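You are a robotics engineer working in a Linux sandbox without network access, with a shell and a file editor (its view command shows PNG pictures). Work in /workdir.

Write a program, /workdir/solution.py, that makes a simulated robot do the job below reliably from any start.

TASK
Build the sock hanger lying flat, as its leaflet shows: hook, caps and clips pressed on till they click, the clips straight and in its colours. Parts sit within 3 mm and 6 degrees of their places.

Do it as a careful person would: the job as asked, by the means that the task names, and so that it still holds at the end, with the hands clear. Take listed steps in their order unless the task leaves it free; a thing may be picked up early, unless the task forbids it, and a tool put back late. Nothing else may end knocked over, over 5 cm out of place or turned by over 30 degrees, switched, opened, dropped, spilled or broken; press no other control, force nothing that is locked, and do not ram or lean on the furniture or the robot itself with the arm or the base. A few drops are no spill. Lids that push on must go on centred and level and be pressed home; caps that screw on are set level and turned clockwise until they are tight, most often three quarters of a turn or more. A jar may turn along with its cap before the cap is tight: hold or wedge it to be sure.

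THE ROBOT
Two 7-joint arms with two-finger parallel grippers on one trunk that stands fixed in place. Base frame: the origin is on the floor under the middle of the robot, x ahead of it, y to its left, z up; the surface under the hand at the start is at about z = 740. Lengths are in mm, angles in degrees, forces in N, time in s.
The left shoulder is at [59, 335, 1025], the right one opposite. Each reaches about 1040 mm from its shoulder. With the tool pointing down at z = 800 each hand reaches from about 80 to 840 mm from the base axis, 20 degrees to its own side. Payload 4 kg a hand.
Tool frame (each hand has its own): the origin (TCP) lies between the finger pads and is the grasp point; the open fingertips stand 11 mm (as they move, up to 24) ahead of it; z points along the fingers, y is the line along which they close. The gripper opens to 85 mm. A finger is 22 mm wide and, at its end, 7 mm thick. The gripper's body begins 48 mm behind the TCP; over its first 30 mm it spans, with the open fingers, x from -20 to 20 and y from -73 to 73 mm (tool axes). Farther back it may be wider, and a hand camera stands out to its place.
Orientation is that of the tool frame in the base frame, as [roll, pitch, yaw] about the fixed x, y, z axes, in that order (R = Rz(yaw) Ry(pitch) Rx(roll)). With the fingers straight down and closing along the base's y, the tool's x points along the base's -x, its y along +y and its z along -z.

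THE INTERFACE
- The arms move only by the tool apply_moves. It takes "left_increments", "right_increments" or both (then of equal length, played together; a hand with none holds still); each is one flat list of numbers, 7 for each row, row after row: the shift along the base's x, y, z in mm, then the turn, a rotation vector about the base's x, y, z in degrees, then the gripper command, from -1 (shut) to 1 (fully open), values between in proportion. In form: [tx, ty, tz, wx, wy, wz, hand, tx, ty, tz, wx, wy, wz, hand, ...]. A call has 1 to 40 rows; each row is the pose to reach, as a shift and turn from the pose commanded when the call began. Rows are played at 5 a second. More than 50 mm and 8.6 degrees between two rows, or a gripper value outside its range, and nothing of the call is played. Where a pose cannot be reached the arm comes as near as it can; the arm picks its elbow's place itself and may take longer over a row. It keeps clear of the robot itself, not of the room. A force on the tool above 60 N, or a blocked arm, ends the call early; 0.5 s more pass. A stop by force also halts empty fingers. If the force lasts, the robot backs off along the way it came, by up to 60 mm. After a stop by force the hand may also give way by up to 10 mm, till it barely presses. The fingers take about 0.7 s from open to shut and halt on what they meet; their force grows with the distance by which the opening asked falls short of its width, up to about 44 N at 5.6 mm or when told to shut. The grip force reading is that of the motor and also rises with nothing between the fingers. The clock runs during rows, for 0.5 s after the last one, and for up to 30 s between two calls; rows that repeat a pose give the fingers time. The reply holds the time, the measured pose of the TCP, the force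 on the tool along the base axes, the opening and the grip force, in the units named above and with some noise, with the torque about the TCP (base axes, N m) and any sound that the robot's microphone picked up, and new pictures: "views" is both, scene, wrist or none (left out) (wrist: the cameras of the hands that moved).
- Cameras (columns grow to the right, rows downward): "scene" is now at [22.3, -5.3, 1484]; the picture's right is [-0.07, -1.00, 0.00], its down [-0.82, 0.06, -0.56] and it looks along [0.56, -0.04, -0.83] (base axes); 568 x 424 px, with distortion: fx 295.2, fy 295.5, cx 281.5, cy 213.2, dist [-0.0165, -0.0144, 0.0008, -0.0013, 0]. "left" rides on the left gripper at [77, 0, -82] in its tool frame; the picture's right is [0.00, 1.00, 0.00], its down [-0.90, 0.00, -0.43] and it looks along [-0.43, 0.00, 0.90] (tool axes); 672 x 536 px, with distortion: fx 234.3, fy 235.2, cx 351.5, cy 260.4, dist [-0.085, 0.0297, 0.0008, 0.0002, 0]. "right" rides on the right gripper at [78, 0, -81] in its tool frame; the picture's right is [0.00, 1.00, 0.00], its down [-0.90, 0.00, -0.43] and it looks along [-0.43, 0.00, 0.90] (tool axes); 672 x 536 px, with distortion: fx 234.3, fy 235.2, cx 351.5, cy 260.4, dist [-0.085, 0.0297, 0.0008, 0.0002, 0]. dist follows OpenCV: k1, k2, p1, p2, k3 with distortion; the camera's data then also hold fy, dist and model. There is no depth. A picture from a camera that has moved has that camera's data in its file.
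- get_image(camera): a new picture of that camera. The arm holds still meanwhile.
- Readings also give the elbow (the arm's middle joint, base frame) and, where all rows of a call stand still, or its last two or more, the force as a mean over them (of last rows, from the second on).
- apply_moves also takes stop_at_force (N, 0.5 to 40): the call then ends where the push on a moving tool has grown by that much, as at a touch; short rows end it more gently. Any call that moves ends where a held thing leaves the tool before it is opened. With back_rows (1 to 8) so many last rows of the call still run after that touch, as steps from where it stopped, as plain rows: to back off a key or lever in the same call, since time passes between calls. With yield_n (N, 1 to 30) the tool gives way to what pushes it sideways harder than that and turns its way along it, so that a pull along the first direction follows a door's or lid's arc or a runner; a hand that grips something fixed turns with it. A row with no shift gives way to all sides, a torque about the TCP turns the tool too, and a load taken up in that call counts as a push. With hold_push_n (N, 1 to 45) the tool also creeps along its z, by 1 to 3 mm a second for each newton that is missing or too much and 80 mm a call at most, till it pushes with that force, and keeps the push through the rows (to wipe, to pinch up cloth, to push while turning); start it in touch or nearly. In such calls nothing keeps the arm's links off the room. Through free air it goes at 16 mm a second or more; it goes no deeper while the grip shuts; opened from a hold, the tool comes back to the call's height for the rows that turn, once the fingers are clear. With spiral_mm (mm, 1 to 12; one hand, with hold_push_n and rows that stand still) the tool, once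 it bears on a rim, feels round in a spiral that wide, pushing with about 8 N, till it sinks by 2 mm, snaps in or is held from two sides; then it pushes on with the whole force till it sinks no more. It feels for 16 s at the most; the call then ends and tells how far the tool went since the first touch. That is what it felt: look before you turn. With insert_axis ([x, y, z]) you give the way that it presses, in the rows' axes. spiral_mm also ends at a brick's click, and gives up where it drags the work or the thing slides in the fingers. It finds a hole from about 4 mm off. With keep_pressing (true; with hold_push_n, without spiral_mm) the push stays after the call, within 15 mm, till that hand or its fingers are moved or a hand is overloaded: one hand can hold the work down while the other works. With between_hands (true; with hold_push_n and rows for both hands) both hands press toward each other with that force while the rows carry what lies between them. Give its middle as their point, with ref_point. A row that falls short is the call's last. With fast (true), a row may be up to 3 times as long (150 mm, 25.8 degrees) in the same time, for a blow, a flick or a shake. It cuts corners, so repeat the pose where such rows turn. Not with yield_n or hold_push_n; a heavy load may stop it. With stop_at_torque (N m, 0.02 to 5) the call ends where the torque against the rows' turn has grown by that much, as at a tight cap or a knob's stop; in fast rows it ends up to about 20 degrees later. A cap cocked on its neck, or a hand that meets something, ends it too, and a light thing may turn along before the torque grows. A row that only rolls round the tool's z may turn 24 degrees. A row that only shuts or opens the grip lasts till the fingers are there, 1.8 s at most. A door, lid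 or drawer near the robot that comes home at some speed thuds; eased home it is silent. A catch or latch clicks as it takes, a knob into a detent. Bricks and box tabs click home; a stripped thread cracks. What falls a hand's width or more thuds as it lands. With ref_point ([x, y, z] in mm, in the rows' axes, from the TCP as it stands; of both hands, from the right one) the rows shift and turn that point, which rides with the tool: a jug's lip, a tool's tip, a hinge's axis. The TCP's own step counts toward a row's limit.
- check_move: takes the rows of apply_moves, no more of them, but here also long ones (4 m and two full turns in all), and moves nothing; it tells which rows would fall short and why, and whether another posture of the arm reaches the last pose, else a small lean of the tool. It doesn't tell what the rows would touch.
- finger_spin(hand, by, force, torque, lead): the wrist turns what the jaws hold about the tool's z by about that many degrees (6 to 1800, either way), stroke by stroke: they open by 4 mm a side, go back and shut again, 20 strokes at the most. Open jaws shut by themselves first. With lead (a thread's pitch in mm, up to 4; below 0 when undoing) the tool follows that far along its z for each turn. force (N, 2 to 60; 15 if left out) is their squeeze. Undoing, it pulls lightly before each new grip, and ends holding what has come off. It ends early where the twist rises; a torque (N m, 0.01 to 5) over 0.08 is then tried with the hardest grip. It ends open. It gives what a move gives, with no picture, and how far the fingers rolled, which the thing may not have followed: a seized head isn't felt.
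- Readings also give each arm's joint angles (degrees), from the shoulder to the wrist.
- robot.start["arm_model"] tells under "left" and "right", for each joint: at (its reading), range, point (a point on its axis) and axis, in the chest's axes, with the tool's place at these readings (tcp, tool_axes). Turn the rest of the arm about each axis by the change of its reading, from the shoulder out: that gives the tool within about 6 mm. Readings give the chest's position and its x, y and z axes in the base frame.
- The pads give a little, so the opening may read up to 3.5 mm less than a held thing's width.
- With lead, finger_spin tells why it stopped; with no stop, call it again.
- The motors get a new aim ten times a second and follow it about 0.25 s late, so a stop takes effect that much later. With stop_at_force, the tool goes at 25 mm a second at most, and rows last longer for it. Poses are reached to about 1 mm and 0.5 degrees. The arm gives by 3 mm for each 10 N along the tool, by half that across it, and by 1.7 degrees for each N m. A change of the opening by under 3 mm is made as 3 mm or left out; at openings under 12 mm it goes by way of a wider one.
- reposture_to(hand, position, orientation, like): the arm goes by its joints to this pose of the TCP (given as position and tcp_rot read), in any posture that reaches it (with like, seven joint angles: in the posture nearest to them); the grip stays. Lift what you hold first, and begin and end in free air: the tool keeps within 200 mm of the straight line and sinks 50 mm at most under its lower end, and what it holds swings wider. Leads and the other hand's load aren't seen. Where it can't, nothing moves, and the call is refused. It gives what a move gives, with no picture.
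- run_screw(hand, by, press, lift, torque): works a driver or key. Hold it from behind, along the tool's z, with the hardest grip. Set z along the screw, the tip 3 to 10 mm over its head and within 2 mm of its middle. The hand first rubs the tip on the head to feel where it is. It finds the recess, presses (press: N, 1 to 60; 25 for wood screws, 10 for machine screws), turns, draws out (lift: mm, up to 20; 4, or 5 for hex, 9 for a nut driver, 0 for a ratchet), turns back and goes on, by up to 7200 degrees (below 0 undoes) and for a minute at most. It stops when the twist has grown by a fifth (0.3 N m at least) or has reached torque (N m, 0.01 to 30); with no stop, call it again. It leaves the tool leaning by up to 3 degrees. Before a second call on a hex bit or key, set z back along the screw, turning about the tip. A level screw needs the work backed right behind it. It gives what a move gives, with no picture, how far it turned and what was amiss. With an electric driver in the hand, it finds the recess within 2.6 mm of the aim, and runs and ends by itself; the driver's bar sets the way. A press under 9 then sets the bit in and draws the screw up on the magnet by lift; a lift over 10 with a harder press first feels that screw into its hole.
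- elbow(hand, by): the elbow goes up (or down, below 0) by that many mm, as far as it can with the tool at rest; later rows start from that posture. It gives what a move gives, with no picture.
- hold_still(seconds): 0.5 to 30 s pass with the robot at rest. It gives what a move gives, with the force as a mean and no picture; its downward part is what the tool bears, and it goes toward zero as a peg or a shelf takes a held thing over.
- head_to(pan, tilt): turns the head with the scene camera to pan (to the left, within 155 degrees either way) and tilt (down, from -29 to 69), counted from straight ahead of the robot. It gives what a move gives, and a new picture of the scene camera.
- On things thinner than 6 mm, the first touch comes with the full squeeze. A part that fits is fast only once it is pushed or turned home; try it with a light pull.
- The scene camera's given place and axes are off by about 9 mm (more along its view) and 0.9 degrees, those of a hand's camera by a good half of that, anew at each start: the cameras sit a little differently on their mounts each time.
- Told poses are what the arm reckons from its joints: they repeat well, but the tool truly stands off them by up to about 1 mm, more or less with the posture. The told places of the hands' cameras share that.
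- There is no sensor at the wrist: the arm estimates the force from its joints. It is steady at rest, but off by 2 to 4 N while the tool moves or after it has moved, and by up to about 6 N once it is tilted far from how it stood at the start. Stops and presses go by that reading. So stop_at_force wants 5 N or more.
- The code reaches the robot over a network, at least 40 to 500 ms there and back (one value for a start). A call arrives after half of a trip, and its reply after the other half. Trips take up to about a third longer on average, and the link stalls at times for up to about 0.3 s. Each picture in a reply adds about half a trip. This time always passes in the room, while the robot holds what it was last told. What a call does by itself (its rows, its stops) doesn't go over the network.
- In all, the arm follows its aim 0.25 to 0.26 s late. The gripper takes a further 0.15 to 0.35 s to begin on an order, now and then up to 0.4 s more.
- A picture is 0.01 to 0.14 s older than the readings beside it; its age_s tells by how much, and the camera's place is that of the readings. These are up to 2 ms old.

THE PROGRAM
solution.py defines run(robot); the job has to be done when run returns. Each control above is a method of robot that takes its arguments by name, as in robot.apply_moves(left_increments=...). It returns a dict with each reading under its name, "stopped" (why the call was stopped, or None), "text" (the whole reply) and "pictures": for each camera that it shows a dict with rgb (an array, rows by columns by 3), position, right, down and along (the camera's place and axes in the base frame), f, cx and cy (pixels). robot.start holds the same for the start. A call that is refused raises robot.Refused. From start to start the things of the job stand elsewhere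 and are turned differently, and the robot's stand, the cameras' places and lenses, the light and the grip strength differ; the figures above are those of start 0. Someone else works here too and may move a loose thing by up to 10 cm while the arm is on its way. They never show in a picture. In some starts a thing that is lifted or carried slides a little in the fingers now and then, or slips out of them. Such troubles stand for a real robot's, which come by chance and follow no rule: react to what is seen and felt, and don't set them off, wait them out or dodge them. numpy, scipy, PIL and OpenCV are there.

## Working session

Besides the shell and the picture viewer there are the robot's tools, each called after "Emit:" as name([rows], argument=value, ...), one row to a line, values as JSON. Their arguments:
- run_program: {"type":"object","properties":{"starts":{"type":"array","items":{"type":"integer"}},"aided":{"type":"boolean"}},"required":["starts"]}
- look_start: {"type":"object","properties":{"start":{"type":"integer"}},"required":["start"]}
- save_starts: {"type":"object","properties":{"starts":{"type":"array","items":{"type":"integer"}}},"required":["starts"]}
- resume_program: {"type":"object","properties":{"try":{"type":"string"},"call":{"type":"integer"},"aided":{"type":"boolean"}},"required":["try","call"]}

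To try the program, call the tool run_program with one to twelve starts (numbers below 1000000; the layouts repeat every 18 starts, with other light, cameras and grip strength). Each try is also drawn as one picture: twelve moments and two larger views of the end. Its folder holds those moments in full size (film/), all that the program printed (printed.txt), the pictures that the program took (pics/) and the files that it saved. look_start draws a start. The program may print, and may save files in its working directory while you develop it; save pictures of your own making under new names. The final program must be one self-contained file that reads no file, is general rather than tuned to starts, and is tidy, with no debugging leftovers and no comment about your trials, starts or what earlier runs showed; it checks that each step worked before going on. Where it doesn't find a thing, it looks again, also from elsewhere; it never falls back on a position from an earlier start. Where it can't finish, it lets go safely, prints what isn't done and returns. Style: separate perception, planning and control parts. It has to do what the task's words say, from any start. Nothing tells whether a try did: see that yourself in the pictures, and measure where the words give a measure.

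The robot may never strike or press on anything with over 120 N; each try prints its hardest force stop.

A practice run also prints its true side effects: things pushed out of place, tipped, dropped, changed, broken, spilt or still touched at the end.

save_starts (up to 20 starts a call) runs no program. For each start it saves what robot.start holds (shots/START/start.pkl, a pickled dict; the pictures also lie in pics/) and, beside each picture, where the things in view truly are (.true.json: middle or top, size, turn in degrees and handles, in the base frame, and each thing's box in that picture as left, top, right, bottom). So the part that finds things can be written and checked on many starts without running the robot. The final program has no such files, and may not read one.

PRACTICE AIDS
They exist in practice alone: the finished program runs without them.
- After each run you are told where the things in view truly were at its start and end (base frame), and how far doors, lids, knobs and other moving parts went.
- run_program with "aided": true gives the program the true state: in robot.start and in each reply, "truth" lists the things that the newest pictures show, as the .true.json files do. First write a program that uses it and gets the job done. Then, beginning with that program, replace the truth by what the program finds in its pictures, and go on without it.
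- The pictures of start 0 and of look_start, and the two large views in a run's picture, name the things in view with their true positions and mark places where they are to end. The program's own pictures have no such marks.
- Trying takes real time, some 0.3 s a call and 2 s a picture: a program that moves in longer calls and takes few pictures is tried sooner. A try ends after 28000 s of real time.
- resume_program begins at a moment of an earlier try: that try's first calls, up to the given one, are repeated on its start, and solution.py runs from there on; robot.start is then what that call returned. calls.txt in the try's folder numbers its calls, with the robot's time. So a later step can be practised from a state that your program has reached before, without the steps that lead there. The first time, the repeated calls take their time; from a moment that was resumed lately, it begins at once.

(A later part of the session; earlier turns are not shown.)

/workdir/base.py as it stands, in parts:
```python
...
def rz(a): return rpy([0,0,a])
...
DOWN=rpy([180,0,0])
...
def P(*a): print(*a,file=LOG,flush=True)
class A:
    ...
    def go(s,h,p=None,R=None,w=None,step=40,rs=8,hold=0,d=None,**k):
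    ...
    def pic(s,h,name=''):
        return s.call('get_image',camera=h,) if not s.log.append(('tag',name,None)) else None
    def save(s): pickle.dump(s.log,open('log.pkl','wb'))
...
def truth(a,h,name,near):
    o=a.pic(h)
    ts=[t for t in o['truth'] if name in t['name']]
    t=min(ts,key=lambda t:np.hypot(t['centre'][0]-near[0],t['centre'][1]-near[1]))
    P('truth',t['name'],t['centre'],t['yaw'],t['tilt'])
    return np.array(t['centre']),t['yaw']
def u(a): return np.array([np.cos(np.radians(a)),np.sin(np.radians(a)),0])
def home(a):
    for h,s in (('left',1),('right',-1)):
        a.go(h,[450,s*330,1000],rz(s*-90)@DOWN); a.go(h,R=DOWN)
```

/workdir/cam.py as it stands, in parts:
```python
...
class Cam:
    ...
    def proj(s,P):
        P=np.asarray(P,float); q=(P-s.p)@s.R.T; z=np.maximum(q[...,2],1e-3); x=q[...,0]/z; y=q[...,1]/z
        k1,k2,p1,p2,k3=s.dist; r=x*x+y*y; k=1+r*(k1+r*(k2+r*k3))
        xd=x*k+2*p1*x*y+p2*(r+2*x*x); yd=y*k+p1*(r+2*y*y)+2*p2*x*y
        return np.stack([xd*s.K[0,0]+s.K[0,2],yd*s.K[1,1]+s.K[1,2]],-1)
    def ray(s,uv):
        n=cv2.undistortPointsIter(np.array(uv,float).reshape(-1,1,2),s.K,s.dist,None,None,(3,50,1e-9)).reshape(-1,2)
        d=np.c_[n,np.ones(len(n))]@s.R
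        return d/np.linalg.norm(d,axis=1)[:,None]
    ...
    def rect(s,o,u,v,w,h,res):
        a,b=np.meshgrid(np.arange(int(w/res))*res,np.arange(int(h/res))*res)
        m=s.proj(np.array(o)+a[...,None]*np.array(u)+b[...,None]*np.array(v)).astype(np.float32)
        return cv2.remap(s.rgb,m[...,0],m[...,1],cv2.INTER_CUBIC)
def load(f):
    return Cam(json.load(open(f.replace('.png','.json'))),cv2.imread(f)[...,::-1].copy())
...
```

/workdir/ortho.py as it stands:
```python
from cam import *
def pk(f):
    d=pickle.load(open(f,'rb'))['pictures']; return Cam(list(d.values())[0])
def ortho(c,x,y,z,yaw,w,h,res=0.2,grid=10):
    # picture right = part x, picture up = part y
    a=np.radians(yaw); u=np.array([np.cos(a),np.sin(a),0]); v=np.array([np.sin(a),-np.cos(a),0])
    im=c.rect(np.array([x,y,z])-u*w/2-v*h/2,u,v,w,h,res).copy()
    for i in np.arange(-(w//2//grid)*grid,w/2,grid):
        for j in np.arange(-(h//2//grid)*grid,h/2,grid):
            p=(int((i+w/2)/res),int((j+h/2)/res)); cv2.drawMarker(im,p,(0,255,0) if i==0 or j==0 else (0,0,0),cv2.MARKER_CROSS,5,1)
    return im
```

View /workdir/v/a.png

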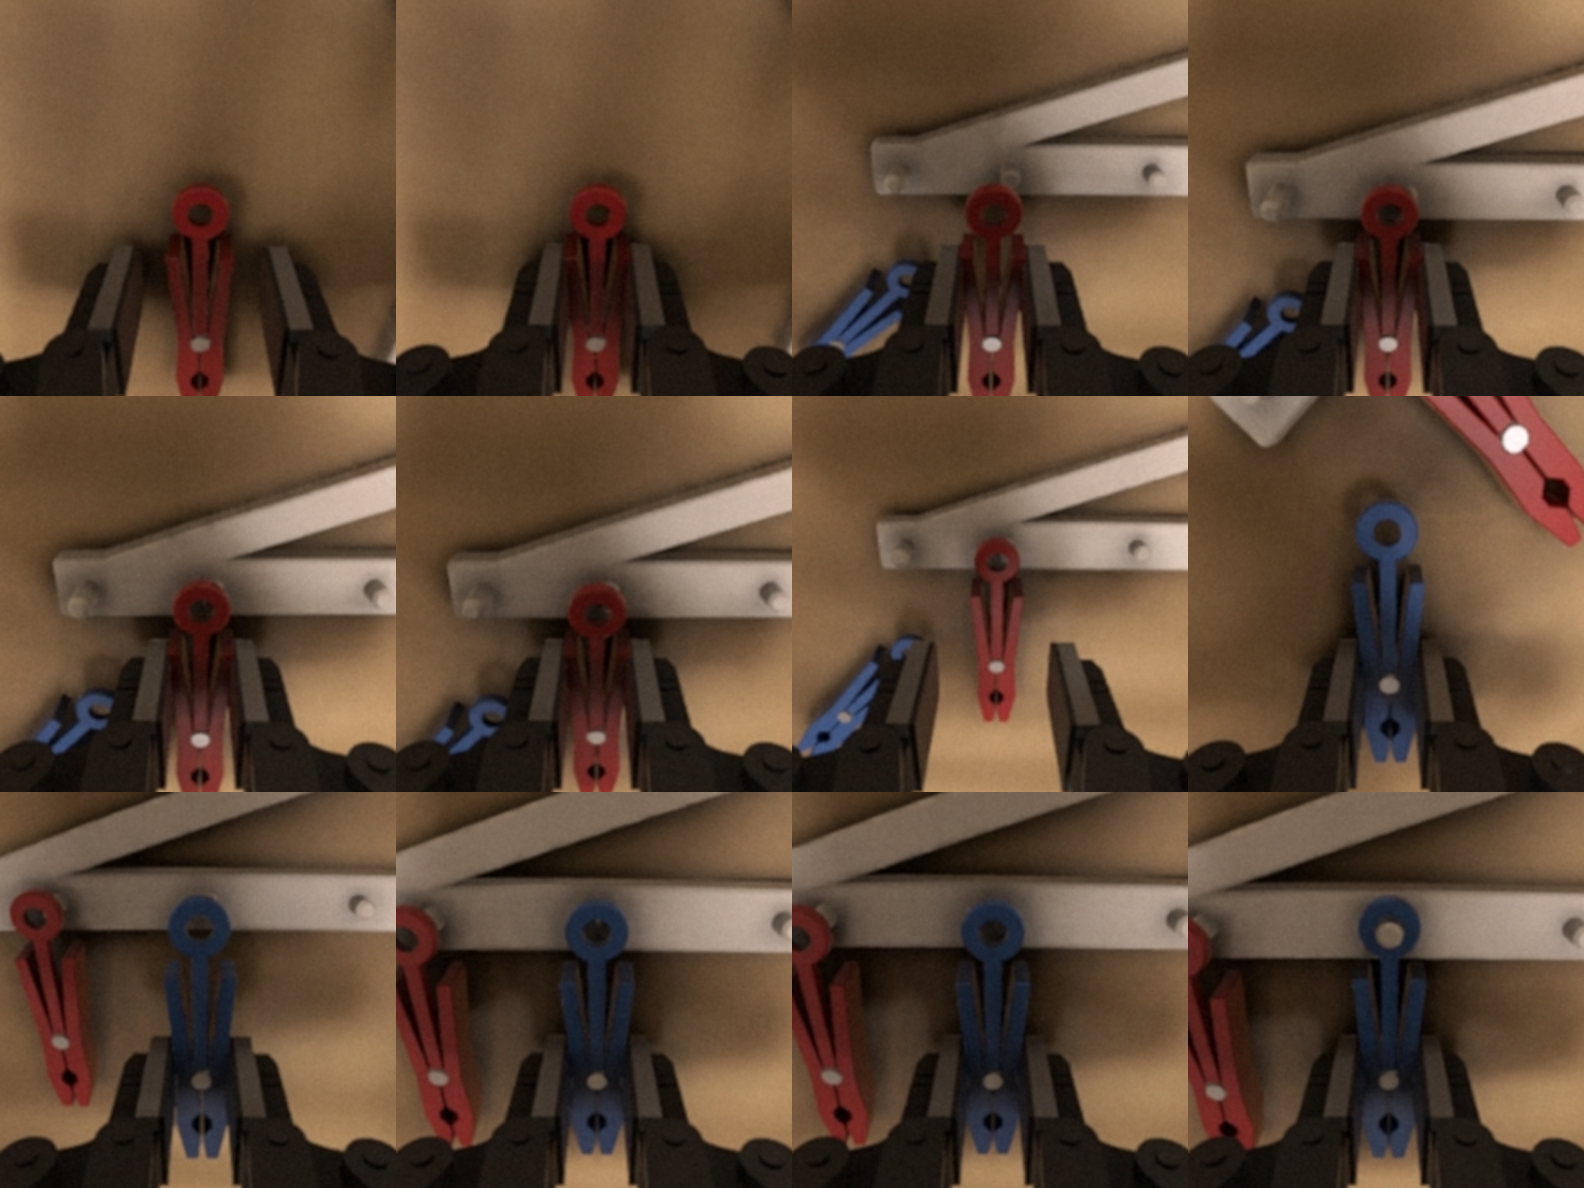

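```bash
cd /workdir; cat > ba.py <<'E'
from ortho import *
from scipy.spatial.transform import Rotation as Rot
from scipy.optimize import least_squares
import copy
def logcams(f,hand=None):
    L=pickle.load(open(f,'rb')); out=[]
    for n,k,o in L:
        if n=='get_image' and (hand is None or k['camera']==hand): out.append(Cam(o['pictures'][k['camera']]))
    return out
def adj(c,x):
    d=copy.copy(c); d.p=c.p+x[:3]@c.R; d.R=Rot.from_rotvec(np.radians(x[3:6])).as_matrix()@c.R
    if len(x)>6:
        d.K=c.K.copy(); d.K[0,0]*=1+x[6]/100; d.K[1,1]*=1+x[6]/100
    if len(x)>7: d.K[0,2]+=x[7]; d.K[1,2]+=x[8]; d.dist=c.dist+np.array([x[9]/100,0,0,0,0])
    return d
def ba(cs,o,w,h,z=760,n=6):
    x=np.zeros(n); res=0.5
    for it in range(3):
        cc=[adj(c,x) for c in cs]
        ims=[cv2.cvtColor(c.rect([*o,z],[0,-1,0],[-1,0,0],w,h,res),cv2.COLOR_RGB2GRAY) for c in cc]
        nrm=lambda g:np.clip(128+150*(cv2.GaussianBlur(np.log(g+5.),(0,0),1.2)-cv2.GaussianBlur(np.log(g+5.),(0,0),10)),0,255).astype(np.uint8)
        g=[nrm(i) for i in ims]
        p0=cv2.goodFeaturesToTrack(g[0],300,0.03,8,blockSize=9)
        W=lambda p:np.c_[o[0]-p[:,1]*res,o[1]-p[:,0]*res,np.full(len(p),z)]
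        obs=[]
        for j,c in enumerate(cc):
            p1,st,e=cv2.calcOpticalFlowPyrLK(g[0],g[j],p0,None,winSize=(21,21),maxLevel=2 if it==0 else 1)
            pb,st2,_=cv2.calcOpticalFlowPyrLK(g[j],g[0],p1,None,winSize=(21,21),maxLevel=2 if it==0 else 1)
            ok=(st[:,0]>0)&(np.linalg.norm(pb-p0,axis=2)[:,0]<.5)&(e[:,0]<12)
            obs.append((c.proj(W(p1[:,0])),ok))
        ok=np.array([k for _,k in obs]); keep=ok.sum(0)>=4; ok=ok[:,keep]; uv=np.array([a for a,_ in obs])[:,keep]
        def f(x,ret=False):
            cc=[adj(c,x) for c in cs]
            d=np.array([c.ray(a) for c,a in zip(cc,uv)]); P=np.array([c.p for c in cc])
            M=(np.eye(3)-d[...,None]*d[...,None,:])*ok[...,None,None]
            X=np.linalg.solve(M.sum(0),np.einsum('cnij,cj->ni',M,P)[...,None])[...,0]
            if ret: return X
            return ((np.array([c.proj(X) for c in cc])-uv)[ok]).ravel()
        r=least_squares(f,x,loss='cauchy',f_scale=0.4); x=r.x
        print(keep.sum(),ok.sum(),x.round(2),np.median(abs(r.fun)).round(2),np.percentile(f(x,True)[:,2],[10,50,90]).round(1))
    return x
if __name__=='__main__':
    L=logcams('runs/005_start0/log.pkl','left'); R=logcams('runs/005_start0/log.pkl','right')
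    for n in (6,7,10):
        xl=ba(L[:11],[660,220],480,360,n=n); xr=ba(R[:11],[660,220],480,360,n=n)
        if n==6: pickle.dump((xl,xr),open('cal0.pkl','wb'))
E
time python3 ba.py
```

```text
76 489 [ 0.71  2.18 -2.37 -0.14  0.02  0.26] 0.15 [756.5 761.8 763.4]
72 466 [ 0.7   2.23 -2.54 -0.13  0.01  0.27] 0.15 [756.2 761.4 763.4]
76 488 [ 0.69  2.27 -2.49 -0.15  0.01  0.27] 0.16 [754.9 761.4 763.4]
48 269 [ 1.05  6.89 -9.62 -0.19 -0.41 -0.7 ] 0.17 [757.3 761.4 763. ]
54 350 [ 1.38  7.18 -9.53 -0.23 -0.35 -0.68] 0.17 [751.4 762.  763.1]
50 338 [ 1.33  7.1  -9.35 -0.22 -0.35 -0.7 ] 0.17 [756.3 761.4 762.9]
76 489 [ 0.71  2.19 -2.33 -0.14  0.02  0.26 -0.03] 0.14 [756.5 761.8 763.4]
70 451 [ 0.69  2.28 -2.64 -0.14  0.01  0.27  0.01] 0.14 [756.  761.4 763.4]
74 484 [ 0.67  2.24 -2.38 -0.14  0.01  0.25 -0.05] 0.15 [756.  761.4 763.3]
48 269 [ 1.13  6.84 -9.69 -0.23 -0.39 -0.71  0.42] 0.16 [757.2 761.3 762.9]
51 327 [ 1.39  7.01 -9.56 -0.26 -0.34 -0.69  0.49] 0.15 [751.3 761.9 763. ]
52 346 [ 1.48  6.95 -9.46 -0.26 -0.32 -0.7   0.53] 0.15 [757.1 761.5 762.8]
76 489 [ 0.48  2.11 -2.32 -0.22  0.1   0.28 -0.23 -0.59 -0.62 -0.09] 0.14 [756.5 761.9 763.5]
74 476 [ 0.47  2.12 -2.02 -0.22  0.09  0.3  -0.4  -0.61 -0.71 -0.19] 0.15 [756.5 761.7 763.5]
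74 475 [ 0.46  2.18 -2.24 -0.23  0.09  0.28 -0.29 -0.57 -0.63 -0.12] 0.14 [755.9 761.6 763.5]
48 269 [ 1.16  6.78 -8.71 -0.03 -0.35 -0.7   0.31 -0.17  0.92 -0.26] 0.15 [757.3 761.2 762.8]
50 337 [ 1.27  6.92 -9.15 -0.25 -0.29 -0.68  0.37 -0.36 -0.03 -0.16] 0.15 [756.1 761.7 762.9]
50 328 [ 1.35  6.89 -9.12 -0.28 -0.27 -0.69  0.37 -0.38 -0.2  -0.19] 0.14 [751.  761.5 762.9]
real	0m25.503s
user	0m25.331s
sys	0m3.392s
```

```bash
cd /workdir; python3 -c "
from ba import *
xl,xr=pickle.load(open('cal0.pkl','rb'))
d='runs/003_start0/'
L=logcams('runs/005_start0/log.pkl','left')
a=ortho(adj(L[0],xl),515,-15,759,-90,340,90,0.2)
b=ortho(adj(pk(d+'bmid.pkl'),xl),329,-15,759,-90,340,50,0.2)
c=ortho(adj(pk(d+'clip2.pkl'),xl),416,39,763,100,100,60,0.125)
e=ortho(adj(pk(d+'link2.pkl'),xr),555,-405,753,0,112.5,60,0.125)
save('v/a.png',np.vstack([a,b,np.hstack([c,e])]))
"
```

```text
(no output)
```

View /workdir/v/a.png

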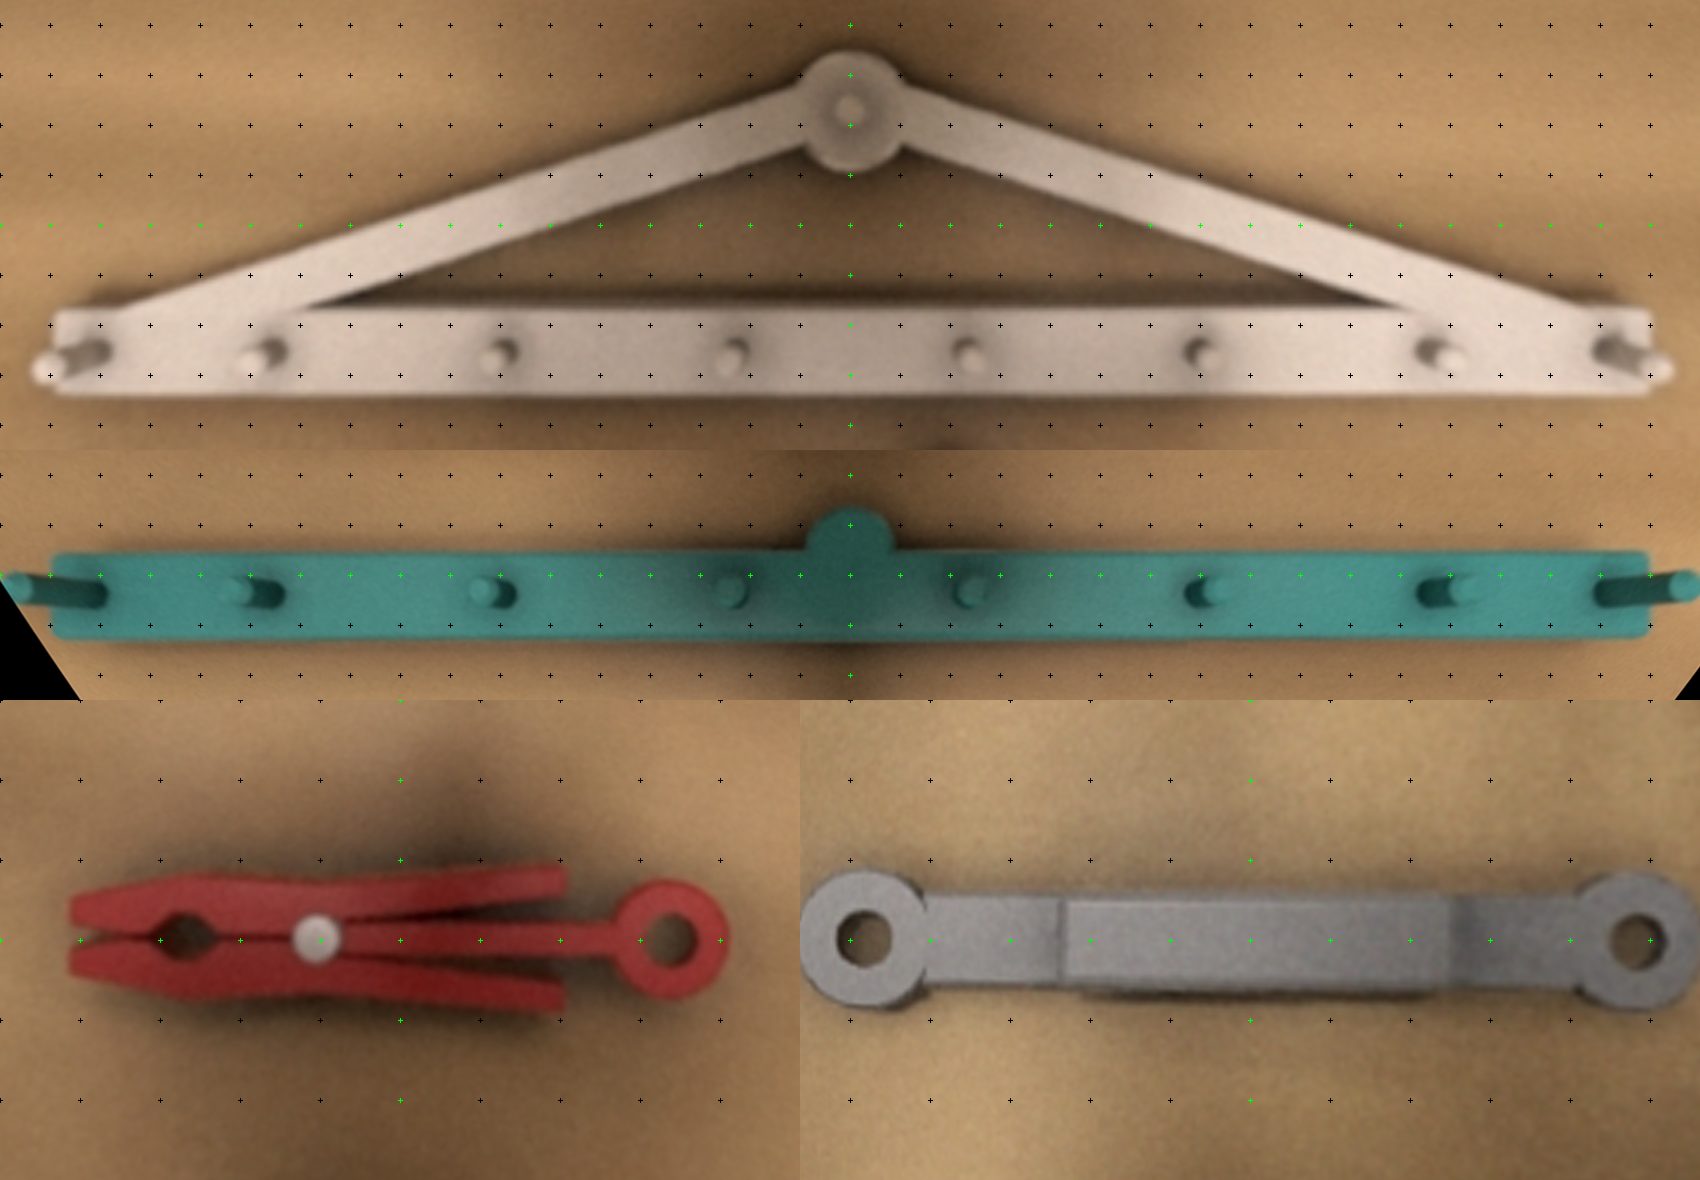

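```bash
cd /workdir; cat >> base.py <<'E'
def pick(a,h,name,near,off,dd=90,z=774.5,w=36):
    c,yaw=truth(a,h,name,near); d=yaw+dd if dd is not None else 0
    d=(d+180)%360-180
    p=c+u(d)*off; R=rz(d)@DOWN
    a.go(h,[p[0],p[1],830],R,w=w)
    c,yaw=truth(a,h,name,near); d=yaw+dd if dd is not None else 0
    p=c+u(d)*off; R=rz(d)@DOWN
    a.go(h,[p[0],p[1],790],R,w=w)
    a.go(h,[p[0],p[1],z],R,step=10)
    a.go(h,w=0)
    a.go(h,[p[0],p[1],830],R)
def push(a,h,fmax,st=2,n=14):
    for i in range(n):
        o=a.go(h,d=[0,0,-st],hold=2)
        if o[h+'_contact_force'][2]>fmax: break
E
cat base.py > solution.py; cat >> solution.py <<'E'
def main(a):
    home(a); h='left'
    a.go(h,[450,-15,900])
    for name,near,off,slot in (('blue',[425,160],8,70),):
        pick(a,h,name,near,off)
        a.go(h,[470,50,860],DOWN)
        c,yaw=truth(a,h,'frame',[515,-15]); d=yaw+90; R=rz(d)@DOWN
        pin=c-u(d)*25.5+u(d+90)*slot
        p=pin-u(d)*(33.5-off)
        a.go(h,[p[0],p[1],800],R)
        for dx,dy in [(0,0),(1,0),(-1,0),(0,1),(0,-1)]:
            P('off',dx,dy)
            q=p+u(d)*dx+u(d+90)*dy
            a.go(h,[q[0],q[1],786],R,step=5)
            o=a.go(h,[q[0],q[1],774],R,step=1,stop_at_force=8); a.pic(h)
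            if o[h+'_position'][2]<782: break
        push(a,h,25); a.pic(h)
        a.go(h,w=34); a.go(h,d=[0,0,40],hold=1); a.pic(h)
        truth(a,h,name,pin)
        P('press')
        a.go(h,[pin[0],pin[1],800],R,w=8,hold=3); a.pic(h)
        a.go(h,[pin[0],pin[1],789],R)
        push(a,h,45); a.pic(h)
        a.go(h,[pin[0],pin[1],830],R); a.go(h,w=36)
        P('pull')
        a.go(h,[p[0],p[1],800],R); a.go(h,[p[0],p[1],774.5],R,step=10); a.go(h,w=0); a.go(h,d=[0,0,6]);
        truth(a,h,'frame',pin); truth(a,h,name,pin)
        a.go(h,[p[0],p[1],774.5],R,step=10); a.go(h,w=36); a.go(h,d=[0,0,80])
    h='right'; a.go('left',[450,330,1000])
    a.go(h,[550,-200,900])
    pick(a,h,'cap',[606,-205],0,None,z=777)
    a.go(h,[470,-150,860],DOWN)
    c,yaw=truth(a,h,'frame',[515,-15]); d=yaw+90; R=rz(d)@DOWN
    p=c-u(d)*25.5-u(d+90)*152
    a.go(h,[p[0],p[1],815],R); a.pic(h)
    for dx,dy in [(0,0),(1,0),(-1,0),(0,1),(0,-1)]:
        P('off',dx,dy)
        q=p+u(d)*dx+u(d+90)*dy
        a.go(h,[q[0],q[1],804],R,step=5)
        o=a.go(h,[q[0],q[1],790],R,step=1,stop_at_force=8); a.pic(h)
        if o[h+'_position'][2]<798.5: break
    push(a,h,40); a.pic(h)
    a.go(h,d=[0,0,10]); a.go(h,w=34); a.go(h,d=[0,0,40],hold=1);  truth(a,h,'cap',p)
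E
```

```text
(no output)
```

Emit:
run_program(starts=[0], aided=true)

```text
start 0: the program ran to its end; ended at 110 s after 92 calls; force stops 0; side effects: none; picture: runs/007_start0/film.png
truly, at the start (base frame, mm): white hanger frame middle [515.0, -15.0, 760.0], turned -90.0 degrees; teal hanger bar middle [329.0, -15.0, 760.0], turned -90.0 degrees; grey hanger link middle [610.0, 408.0, 755.0], turned -35.0 degrees; grey hanger link middle [555.0, -405.0, 755.0], turned -90.0 degrees; teal hanger hook middle [631.0, -113.0, 756.0], turned -53.0 degrees; black press cap middle [505.0, 447.0, 746.0], turned 147.0 degrees; black press cap middle [661.0, 118.0, 746.0], turned -161.0 degrees; black press cap middle [606.0, -205.0, 755.0], turned 31.0 degrees; black press cap middle [738.0, -378.0, 746.0], turned 84.0 degrees; red hanger clip middle [416.0, 39.0, 756.0], turned 10.0 degrees; yellow hanger clip middle [262.0, -233.0, 749.0], turned -78.0 degrees; blue hanger clip middle [425.0, 160.0, 756.0], turned -135.0 degrees; blue hanger clip middle [387.0, -307.0, 756.0], turned 175.0 degrees; yellow hanger clip middle [490.0, -242.0, 756.0], turned -25.0 degrees; red hanger clip middle [430.0, 360.0, 756.0], turned -90.0 degrees; blue hanger clip middle [301.0, -347.0, 756.0], turned 85.0 degrees
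truly, at the end (base frame, mm): white hanger frame middle [520.0, -14.0, 760.0], turned -89.0 degrees; teal hanger bar middle [330.0, -15.0, 760.0], turned -90.0 degrees; grey hanger link middle [610.0, 408.0, 755.0], turned -35.0 degrees; grey hanger link middle [555.0, -405.0, 755.0], turned -90.0 degrees; teal hanger hook middle [631.0, -113.0, 756.0], turned -53.0 degrees; black press cap middle [505.0, 447.0, 746.0], turned 147.0 degrees; black press cap middle [661.0, 118.0, 746.0], turned -161.0 degrees; black press cap middle [497.0, -165.0, 770.0], turned 31.0 degrees; red hanger clip middle [415.0, 34.0, 756.0], turned 11.0 degrees; yellow hanger clip middle [262.0, -233.0, 749.0], turned -78.0 degrees; blue hanger clip middle [459.0, 54.0, 763.0], turned -90.0 degrees; blue hanger clip middle [387.0, -307.0, 756.0], turned 175.0 degrees; yellow hanger clip middle [490.0, -242.0, 756.0], turned -25.0 degrees; red hanger clip middle [430.0, 360.0, 756.0], turned -90.0 degrees; blue hanger clip middle [301.0, -347.0, 756.0], turned 85.0 degrees; red hanger clip middle [449.0, 286.0, 756.0], turned -157.0 degrees
```

```bash
cd /workdir; cat $(ls -d runs/* | tail -1)/log.txt | sed 's/  */ /g; s/stopped in row//; s/: the force on the tool.*ged//' | tail -n +10 | cut -c1-230
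```

```text
l [430.7 154.3 774.5] at [431.3, 154.0, 775.2] F [-1.9, -0.1, 0.4] T [0.0, -0.28, 0.29] w 36.0 
l [431.3 154. 775.2] at [431.3, 153.9, 775.2] F [-2.5, -0.3, 0.1] T [0.05, -0.38, 0.21] w 18.4 
l [430.7 154.3 830. ] at [430.3, 154.6, 830.4] F [-0.5, 0.4, -0.6] T [-0.19, -0.03, -0.09] w 18.4 
l [470. 50. 860.] at [470.2, 49.6, 859.1] F [-0.5, 0.9, 3.3] T [-0.06, -0.05, 0.17] w 18.4 
truth white hanger frame [515.0, -15.0, 760.0] -90.0 0
l [464. 55. 800.] at [464.0, 55.3, 800.0] F [-0.8, 0.5, 3.6] T [-0.04, -0.2, 0.26] w 18.4 
off 0 0
l [464. 55. 786.] at [464.0, 55.5, 787.9] F [-0.1, 0.1, 5.3] T [0.18, 0.25, 0.12] w 18.4 
l [464. 55. 774.] at [464.1, 53.8, 779.3] F [-1.0, 1.9, 3.0] T [-0.07, -0.27, 0.23] w 18.4  14 (left hand) 
l [464.1 53.8 777.3] at [464.2, 54.1, 779.2] F [-1.7, 0.7, 5.8] T [-0.06, -0.25, 0.16] w 18.4 
l [464.2 54.1 777.2] at [464.3, 54.2, 779.1] F [-3.1, 1.2, 9.9] T [-0.06, -0.27, 0.18] w 18.4 
l [464.3 54.2 777.1] at [464.3, 54.1, 779.1] F [-2.7, 1.7, 13.3] T [-0.04, -0.25, 0.19] w 18.4 
l [464.3 54.1 777.1] at [464.4, 54.1, 779.0] F [-3.8, 2.6, 17.2] T [-0.03, -0.26, 0.22] w 18.4 
l [464.4 54.1 777. ] at [464.5, 54.0, 779.0] F [-4.8, 3.1, 20.8] T [0.01, -0.28, 0.25] w 18.4 
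l [464.5 54. 777. ] at [465.0, 53.8, 778.8] F [-5.3, 3.9, 24.4] T [-0.01, -0.31, 0.24] w 18.4 
l [465. 53.8 776.8] at [465.9, 53.3, 778.6] F [-4.5, 3.8, 27.1] T [-0.01, -0.29, 0.19] w 18.4 
l [465.9 53.3 778.6] at [466.7, 53.7, 778.8] F [-3.1, 0.7, 0.1] T [-0.12, -0.49, 0.25] w 33.7 
l [466.7 53.7 818.8] at [463.5, 54.4, 805.2] F [-1.9, 0.1, -0.1] T [0.13, -0.13, 0.06] w 33.7 
truth blue hanger clip [459.0, 53.0, 763.0] -90.0 10
press
l [489.5 55. 800. ] at [489.8, 55.3, 799.3] F [-0.7, 1.3, 1.8] T [-0.14, 0.0, 0.22] w 7.7 
l [489.5 55. 789. ] at [489.2, 54.6, 791.1] F [-2.4, 0.7, 2.9] T [-0.13, -0.14, 0.17] w 7.7 
l [489.2 54.6 789.1] at [489.2, 54.6, 791.0] F [-3.1, 2.0, 6.5] T [-0.09, -0.1, 0.18] w 7.7 
l [489.2 54.6 789. ] at [489.3, 54.5, 790.9] F [-3.9, 2.7, 10.3] T [-0.1, -0.04, 0.17] w 7.7 
l [489.3 54.5 788.9] at [489.5, 54.4, 790.8] F [-4.7, 3.4, 14.0] T [-0.1, 0.02, 0.16] w 7.7 
l [489.5 54.4 788.8] at [489.8, 54.5, 790.9] F [-5.4, 3.8, 17.8] T [-0.06, 0.08, 0.16] w 7.7 
l [489.8 54.5 788.9] at [490.1, 54.4, 790.8] F [-6.3, 3.4, 21.3] T [-0.09, 0.14, 0.17] w 7.7 
l [490.1 54.4 788.8] at [490.2, 54.3, 790.8] F [-5.9, 3.9, 24.4] T [-0.09, 0.18, 0.17] w 7.7 
l [490.2 54.3 788.8] at [490.3, 54.3, 790.7] F [-6.9, 4.7, 28.1] T [-0.08, 0.21, 0.16] w 8.0 
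l [490.3 54.3 788.7] at [490.4, 54.0, 790.5] F [-7.7, 5.2, 31.6] T [-0.07, 0.3, 0.15] w 8.0 
l [490.4 54. 788.5] at [490.7, 53.8, 790.5] F [-8.5, 5.9, 35.4] T [-0.06, 0.35, 0.16] w 8.3 
l [490.7 53.8 788.5] at [491.3, 53.5, 790.3] F [-9.5, 6.6, 38.9] T [-0.04, 0.41, 0.15] w 8.3 
l [491.3 53.5 788.3] at [491.4, 53.4, 790.2] F [-9.2, 7.2, 42.2] T [-0.04, 0.44, 0.16] w 8.3 
l [491.4 53.4 788.2] at [491.6, 53.3, 790.2] F [-10.1, 6.6, 45.4] T [-0.04, 0.49, 0.17] w 8.3 
l [489.5 55. 830. ] at [486.9, 57.1, 805.1] F [-1.3, 0.5, 1.9] T [0.02, -0.28, 0.04] w 7.7 
l [486.9 57.1 805.1] at [487.3, 56.5, 805.4] F [-0.9, -0.6, 0.7] T [0.04, 0.0, 0.36] w 36.4 
pull
l [464. 55. 800.] at [463.6, 55.7, 800.1] F [-0.9, 0.4, 3.8] T [0.0, -0.17, 0.02] w 36.4 
l [464. 55. 774.5] at [463.9, 54.6, 773.9] F [-0.9, -0.7, 1.9] T [0.24, -0.06, 0.25] w 36.4 
l [463.9 54.6 773.9] at [464.5, 54.6, 774.5] F [-1.0, 1.4, 1.3] T [-0.08, -0.01, 0.44] w 18.0 
l [464.5 54.6 780.5] at [464.3, 54.7, 780.1] F [-0.6, 1.8, 2.8] T [-0.19, -0.08, 0.09] w 18.0 
truth white hanger frame [518.0, -14.0, 760.0] -90.0 0
truth blue hanger clip [458.0, 54.0, 769.0] -89.0 10
l [464. 55. 774.5] at [464.5, 54.6, 775.0] F [-2.3, 0.2, 1.7] T [-0.01, -0.3, 0.29] w 18.0 
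l [464.5 54.6 775. ] at [464.4, 54.6, 774.8] F [-2.4, 0.3, 1.8] T [-0.03, -0.3, 0.28] w 36.4 
l [464.4 54.6 854.8] at [464.6, 55.3, 855.0] F [-0.5, 0.1, -0.4] T [0.16, -0.13, 0.16] w 36.4 
l [ 450. 330. 1000.] at [449.8, 330.5, 999.9] F [0.6, -0.2, 0.4] T [0.11, -0.1, 0.25] w 36.4 
r [ 550. -200. 900.] at [549.5, -201.3, 901.1] F [-1.9, 1.0, -1.4] T [-0.29, -0.21, -0.1] w 85.2 
truth black press cap [606.0, -205.0, 755.0] 31.0 0
r [ 606. -205. 830.] at [606.5, -203.3, 829.7] F [-0.8, 0.3, 0.3] T [-0.12, -0.18, 0.06] w 36.0 
truth black press cap [606.0, -205.0, 755.0] 31.0 0
r [ 606. -205. 790.] at [606.5, -205.7, 789.5] F [-3.5, 0.7, 0.3] T [-0.13, -0.57, 0.15] w 36.0 
r [ 606. -205. 777.] at [605.6, -204.3, 776.8] F [-1.3, 0.9, 2.2] T [-0.17, -0.26, 0.04] w 36.0 
r [ 605.6 -204.3 776.8] at [605.6, -204.3, 776.7] F [-1.4, 1.0, 2.2] T [-0.19, -0.28, 0.04] w 16.0 
r [ 606. -205. 830.] at [605.5, -205.1, 830.0] F [-1.7, -0.2, -1.6] T [0.0, -0.19, 0.1] w 16.0 
r [ 470. -150. 860.] at [469.6, -150.4, 860.5] F [-0.3, 1.2, 0.7] T [-0.02, -0.06, 0.09] w 16.0 
truth white hanger frame [518.0, -14.0, 760.0] -90.0 0
r [ 492.5 -166. 815. ] at [493.5, -165.9, 814.6] F [-0.7, 0.7, 1.4] T [-0.16, -0.21, -0.03] w 16.0 
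off 0 0
r [ 492.5 -166. 804. ] at [491.9, -165.7, 803.7] F [-2.2, 1.9, 1.9] T [-0.24, -0.36, 0.07] w 16.0 
r [ 492.5 -166. 790. ] at [492.7, -166.3, 792.9] F [-2.4, 1.1, 5.6] T [-0.16, -0.16, 0.02] w 16.0 
r [ 492.7 -166.3 790.9] at [492.8, -166.0, 792.9] F [-3.6, 0.8, 9.6] T [-0.17, -0.14, 0.02] w 16.0 
r [ 492.8 -166. 790.9] at [492.9, -165.9, 792.8] F [-4.7, 0.2, 13.5] T [-0.19, -0.11, 0.01] w 16.0 
r [ 492.9 -165.9 790.8] at [493.1, -165.8, 792.7] F [-5.7, -0.3, 17.4] T [-0.2, -0.08, 0.01] w 16.0 
r [ 493.1 -165.8 790.7] at [493.2, -165.9, 792.7] F [-6.8, 0.3, 21.4] T [-0.18, -0.05, 0.01] w 16.0 
r [ 493.2 -165.9 790.7] at [493.3, -165.8, 791.7] F [-6.1, -1.3, 23.1] T [-0.26, 0.07, 0.06] w 16.0 ['heard: snap']
r [ 493.3 -165.8 789.7] at [493.5, -165.8, 791.7] F [-6.7, -0.4, 26.5] T [-0.26, 0.08, 0.06] w 16.0 
r [ 493.5 -165.8 789.7] at [493.8, -165.7, 791.6] F [-7.8, -1.0, 30.4] T [-0.25, 0.09, 0.07] w 16.0 
r [ 493.8 -165.7 789.6] at [494.0, -165.8, 791.7] F [-8.9, -1.4, 34.3] T [-0.27, 0.08, 0.07] w 16.0 
r [ 494. -165.8 789.7] at [494.6, -165.6, 790.4] F [-8.5, -1.1, 35.5] T [-0.34, 0.0, 0.04] w 16.0 
r [ 494.6 -165.6 788.4] at [495.4, -165.5, 788.5] F [-7.8, -1.5, 36.5] T [-0.28, 0.01, 0.14] w 16.0 
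r [ 495.4 -165.5 786.5] at [495.8, -165.2, 787.1] F [-7.2, -1.5, 36.0] T [-0.3, -0.08, 0.09] w 16.0 
r [ 495.8 -165.2 785.1] at [496.5, -165.2, 784.2] F [-7.7, -0.7, 35.7] T [-0.42, -0.25, 0.06] w 16.0 
r [ 496.5 -165.2 782.2] at [496.8, -165.1, 783.2] F [-6.9, 0.0, 36.6] T [-0.57, -0.25, 0.04] w 16.0 
r [ 496.8 -165.1 781.2] at [497.0, -165.0, 783.2] F [-8.2, 0.7, 40.9] T [-0.56, -0.23, 0.04] w 16.0 
r [ 497. -165. 793.2] at [497.1, -165.0, 783.3] F [-1.5, 3.1, 20.3] T [-0.53, -0.39, 0.04] w 16.0 
r [ 497.1 -165. 783.3] at [497.0, -165.3, 783.3] F [-2.5, 3.2, 1.4] T [-0.49, -0.37, 0.11] w 33.7 
r [ 497. -165.3 823.3] at [492.5, -166.8, 812.5] F [-0.5, 2.5, -2.3] T [-0.34, -0.08, -0.01] w 33.7 
truth black press cap [497.0, -165.0, 770.0] 31.0 0
```

```bash
cd /workdir; cat base.py > solution.py; cat >> solution.py <<'E'
def main(a):
    home(a); h='left'
    a.go(h,[450,-15,900])
    for name,near,off,slot,mode in (('blue',[425,160],8,116.67,0),('red',[416,39],8,70,1),('yellow',[425,-40],8,23.33,2),('red',[449,286],8,-23.33,3)):
        a.go(h,[near[0]-30,near[1],900],DOWN)
        pick(a,h,name,near,off)
        a.go(h,[470,50,860],DOWN)
        c,yaw=truth(a,h,'frame',[515,-15]); d=yaw+90; R=rz(d)@DOWN
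        pin=c-u(d)*25.5+u(d+90)*slot
        p=pin-u(d)*(33.5-off)
        a.go(h,[p[0],p[1],800],R)
        for dx,dy in {0:[(0,0),(1,0),(-1,0),(0,1),(0,-1)],1:[(0,2.5),(0,2),(0,1.5),(0,1),(0,.5),(0,0)],2:[(-2.5,0),(-2,0),(-1.5,0),(-1,0),(-.5,0),(0,0),(1,0)],3:[(2,2)]}[mode]:
            P('off',dx,dy)
            q=p+u(d)*dx+u(d+90)*dy
            a.go(h,[q[0],q[1],787],R,step=5)
            if mode==3:
                o=a.go(h,hold_push_n=15,spiral_mm=4,hold=3); P(o['text'][:400]); break
            o=a.go(h,[q[0],q[1],772],R,step=1,stop_at_force=8); a.pic(h)
            if o[h+'_position'][2]<782: break
        if mode in(0,2): push(a,h,30,3); a.pic(h)
        a.go(h,w=34); a.go(h,d=[0,0,40],hold=1); a.pic(h)
        truth(a,h,name,pin)
        c,yaw=truth(a,h,'frame',[515,-15]); d=yaw+90; R=rz(d)@DOWN
        pin=c-u(d)*25.5+u(d+90)*slot
        if mode<2:
            P('press')
            a.go(h,[pin[0],pin[1],800],R,w=8,hold=3); a.pic(h)
            a.go(h,[pin[0],pin[1],789],R)
            push(a,h,40,4); a.pic(h)
            a.go(h,d=[0,0,60]); a.go(h,w=36);  truth(a,h,name,pin)
E
```

```text
(no output)
```

Emit:
run_program(starts=[0], aided=true)

```text
start 0: the program ran to its end; ended at 183 s after 143 calls; force stops 1, the hardest at 182 N; side effects: none; picture: runs/008_start0/film.png
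truly, at the start (base frame, mm): white hanger frame middle [515.0, -15.0, 760.0], turned -90.0 degrees; teal hanger bar middle [329.0, -15.0, 760.0], turned -90.0 degrees; grey hanger link middle [610.0, 408.0, 755.0], turned -35.0 degrees; grey hanger link middle [555.0, -405.0, 755.0], turned -90.0 degrees; teal hanger hook middle [631.0, -113.0, 756.0], turned -53.0 degrees; black press cap middle [505.0, 447.0, 746.0], turned 147.0 degrees; black press cap middle [661.0, 118.0, 746.0], turned -161.0 degrees; black press cap middle [606.0, -205.0, 755.0], turned 31.0 degrees; black press cap middle [738.0, -378.0, 746.0], turned 84.0 degrees; red hanger clip middle [416.0, 39.0, 756.0], turned 10.0 degrees; yellow hanger clip middle [262.0, -233.0, 749.0], turned -78.0 degrees; blue hanger clip middle [425.0, 160.0, 756.0], turned -135.0 degrees; blue hanger clip middle [387.0, -307.0, 756.0], turned 175.0 degrees; yellow hanger clip middle [490.0, -242.0, 756.0], turned -25.0 degrees; red hanger clip middle [430.0, 360.0, 756.0], turned -90.0 degrees; blue hanger clip middle [301.0, -347.0, 756.0], turned 85.0 degrees
truly, at the end (base frame, mm): white hanger frame middle [521.0, -8.0, 760.0], turned -88.0 degrees; teal hanger bar middle [330.0, -15.0, 760.0], turned -90.0 degrees; grey hanger link middle [610.0, 408.0, 755.0], turned -35.0 degrees; grey hanger link middle [555.0, -405.0, 755.0], turned -90.0 degrees; teal hanger hook middle [631.0, -113.0, 756.0], turned -53.0 degrees; black press cap middle [505.0, 447.0, 746.0], turned 147.0 degrees; black press cap middle [661.0, 118.0, 746.0], turned -161.0 degrees; black press cap middle [606.0, -205.0, 755.0], turned 31.0 degrees; red hanger clip middle [459.0, 59.0, 756.0], turned -88.0 degrees; yellow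 hanger clip middle [262.0, -233.0, 749.0], turned -78.0 degrees; blue hanger clip middle [457.0, 103.0, 756.0], turned -85.0 degrees; blue hanger clip middle [387.0, -307.0, 756.0], turned 175.0 degrees; yellow hanger clip middle [490.0, -242.0, 756.0], turned -25.0 degrees; red hanger clip middle [430.0, 360.0, 756.0], turned -90.0 degrees; blue hanger clip middle [301.0, -347.0, 756.0], turned 85.0 degrees; red hanger clip middle [466.0, -31.0, 770.0], turned -87.0 degrees
```

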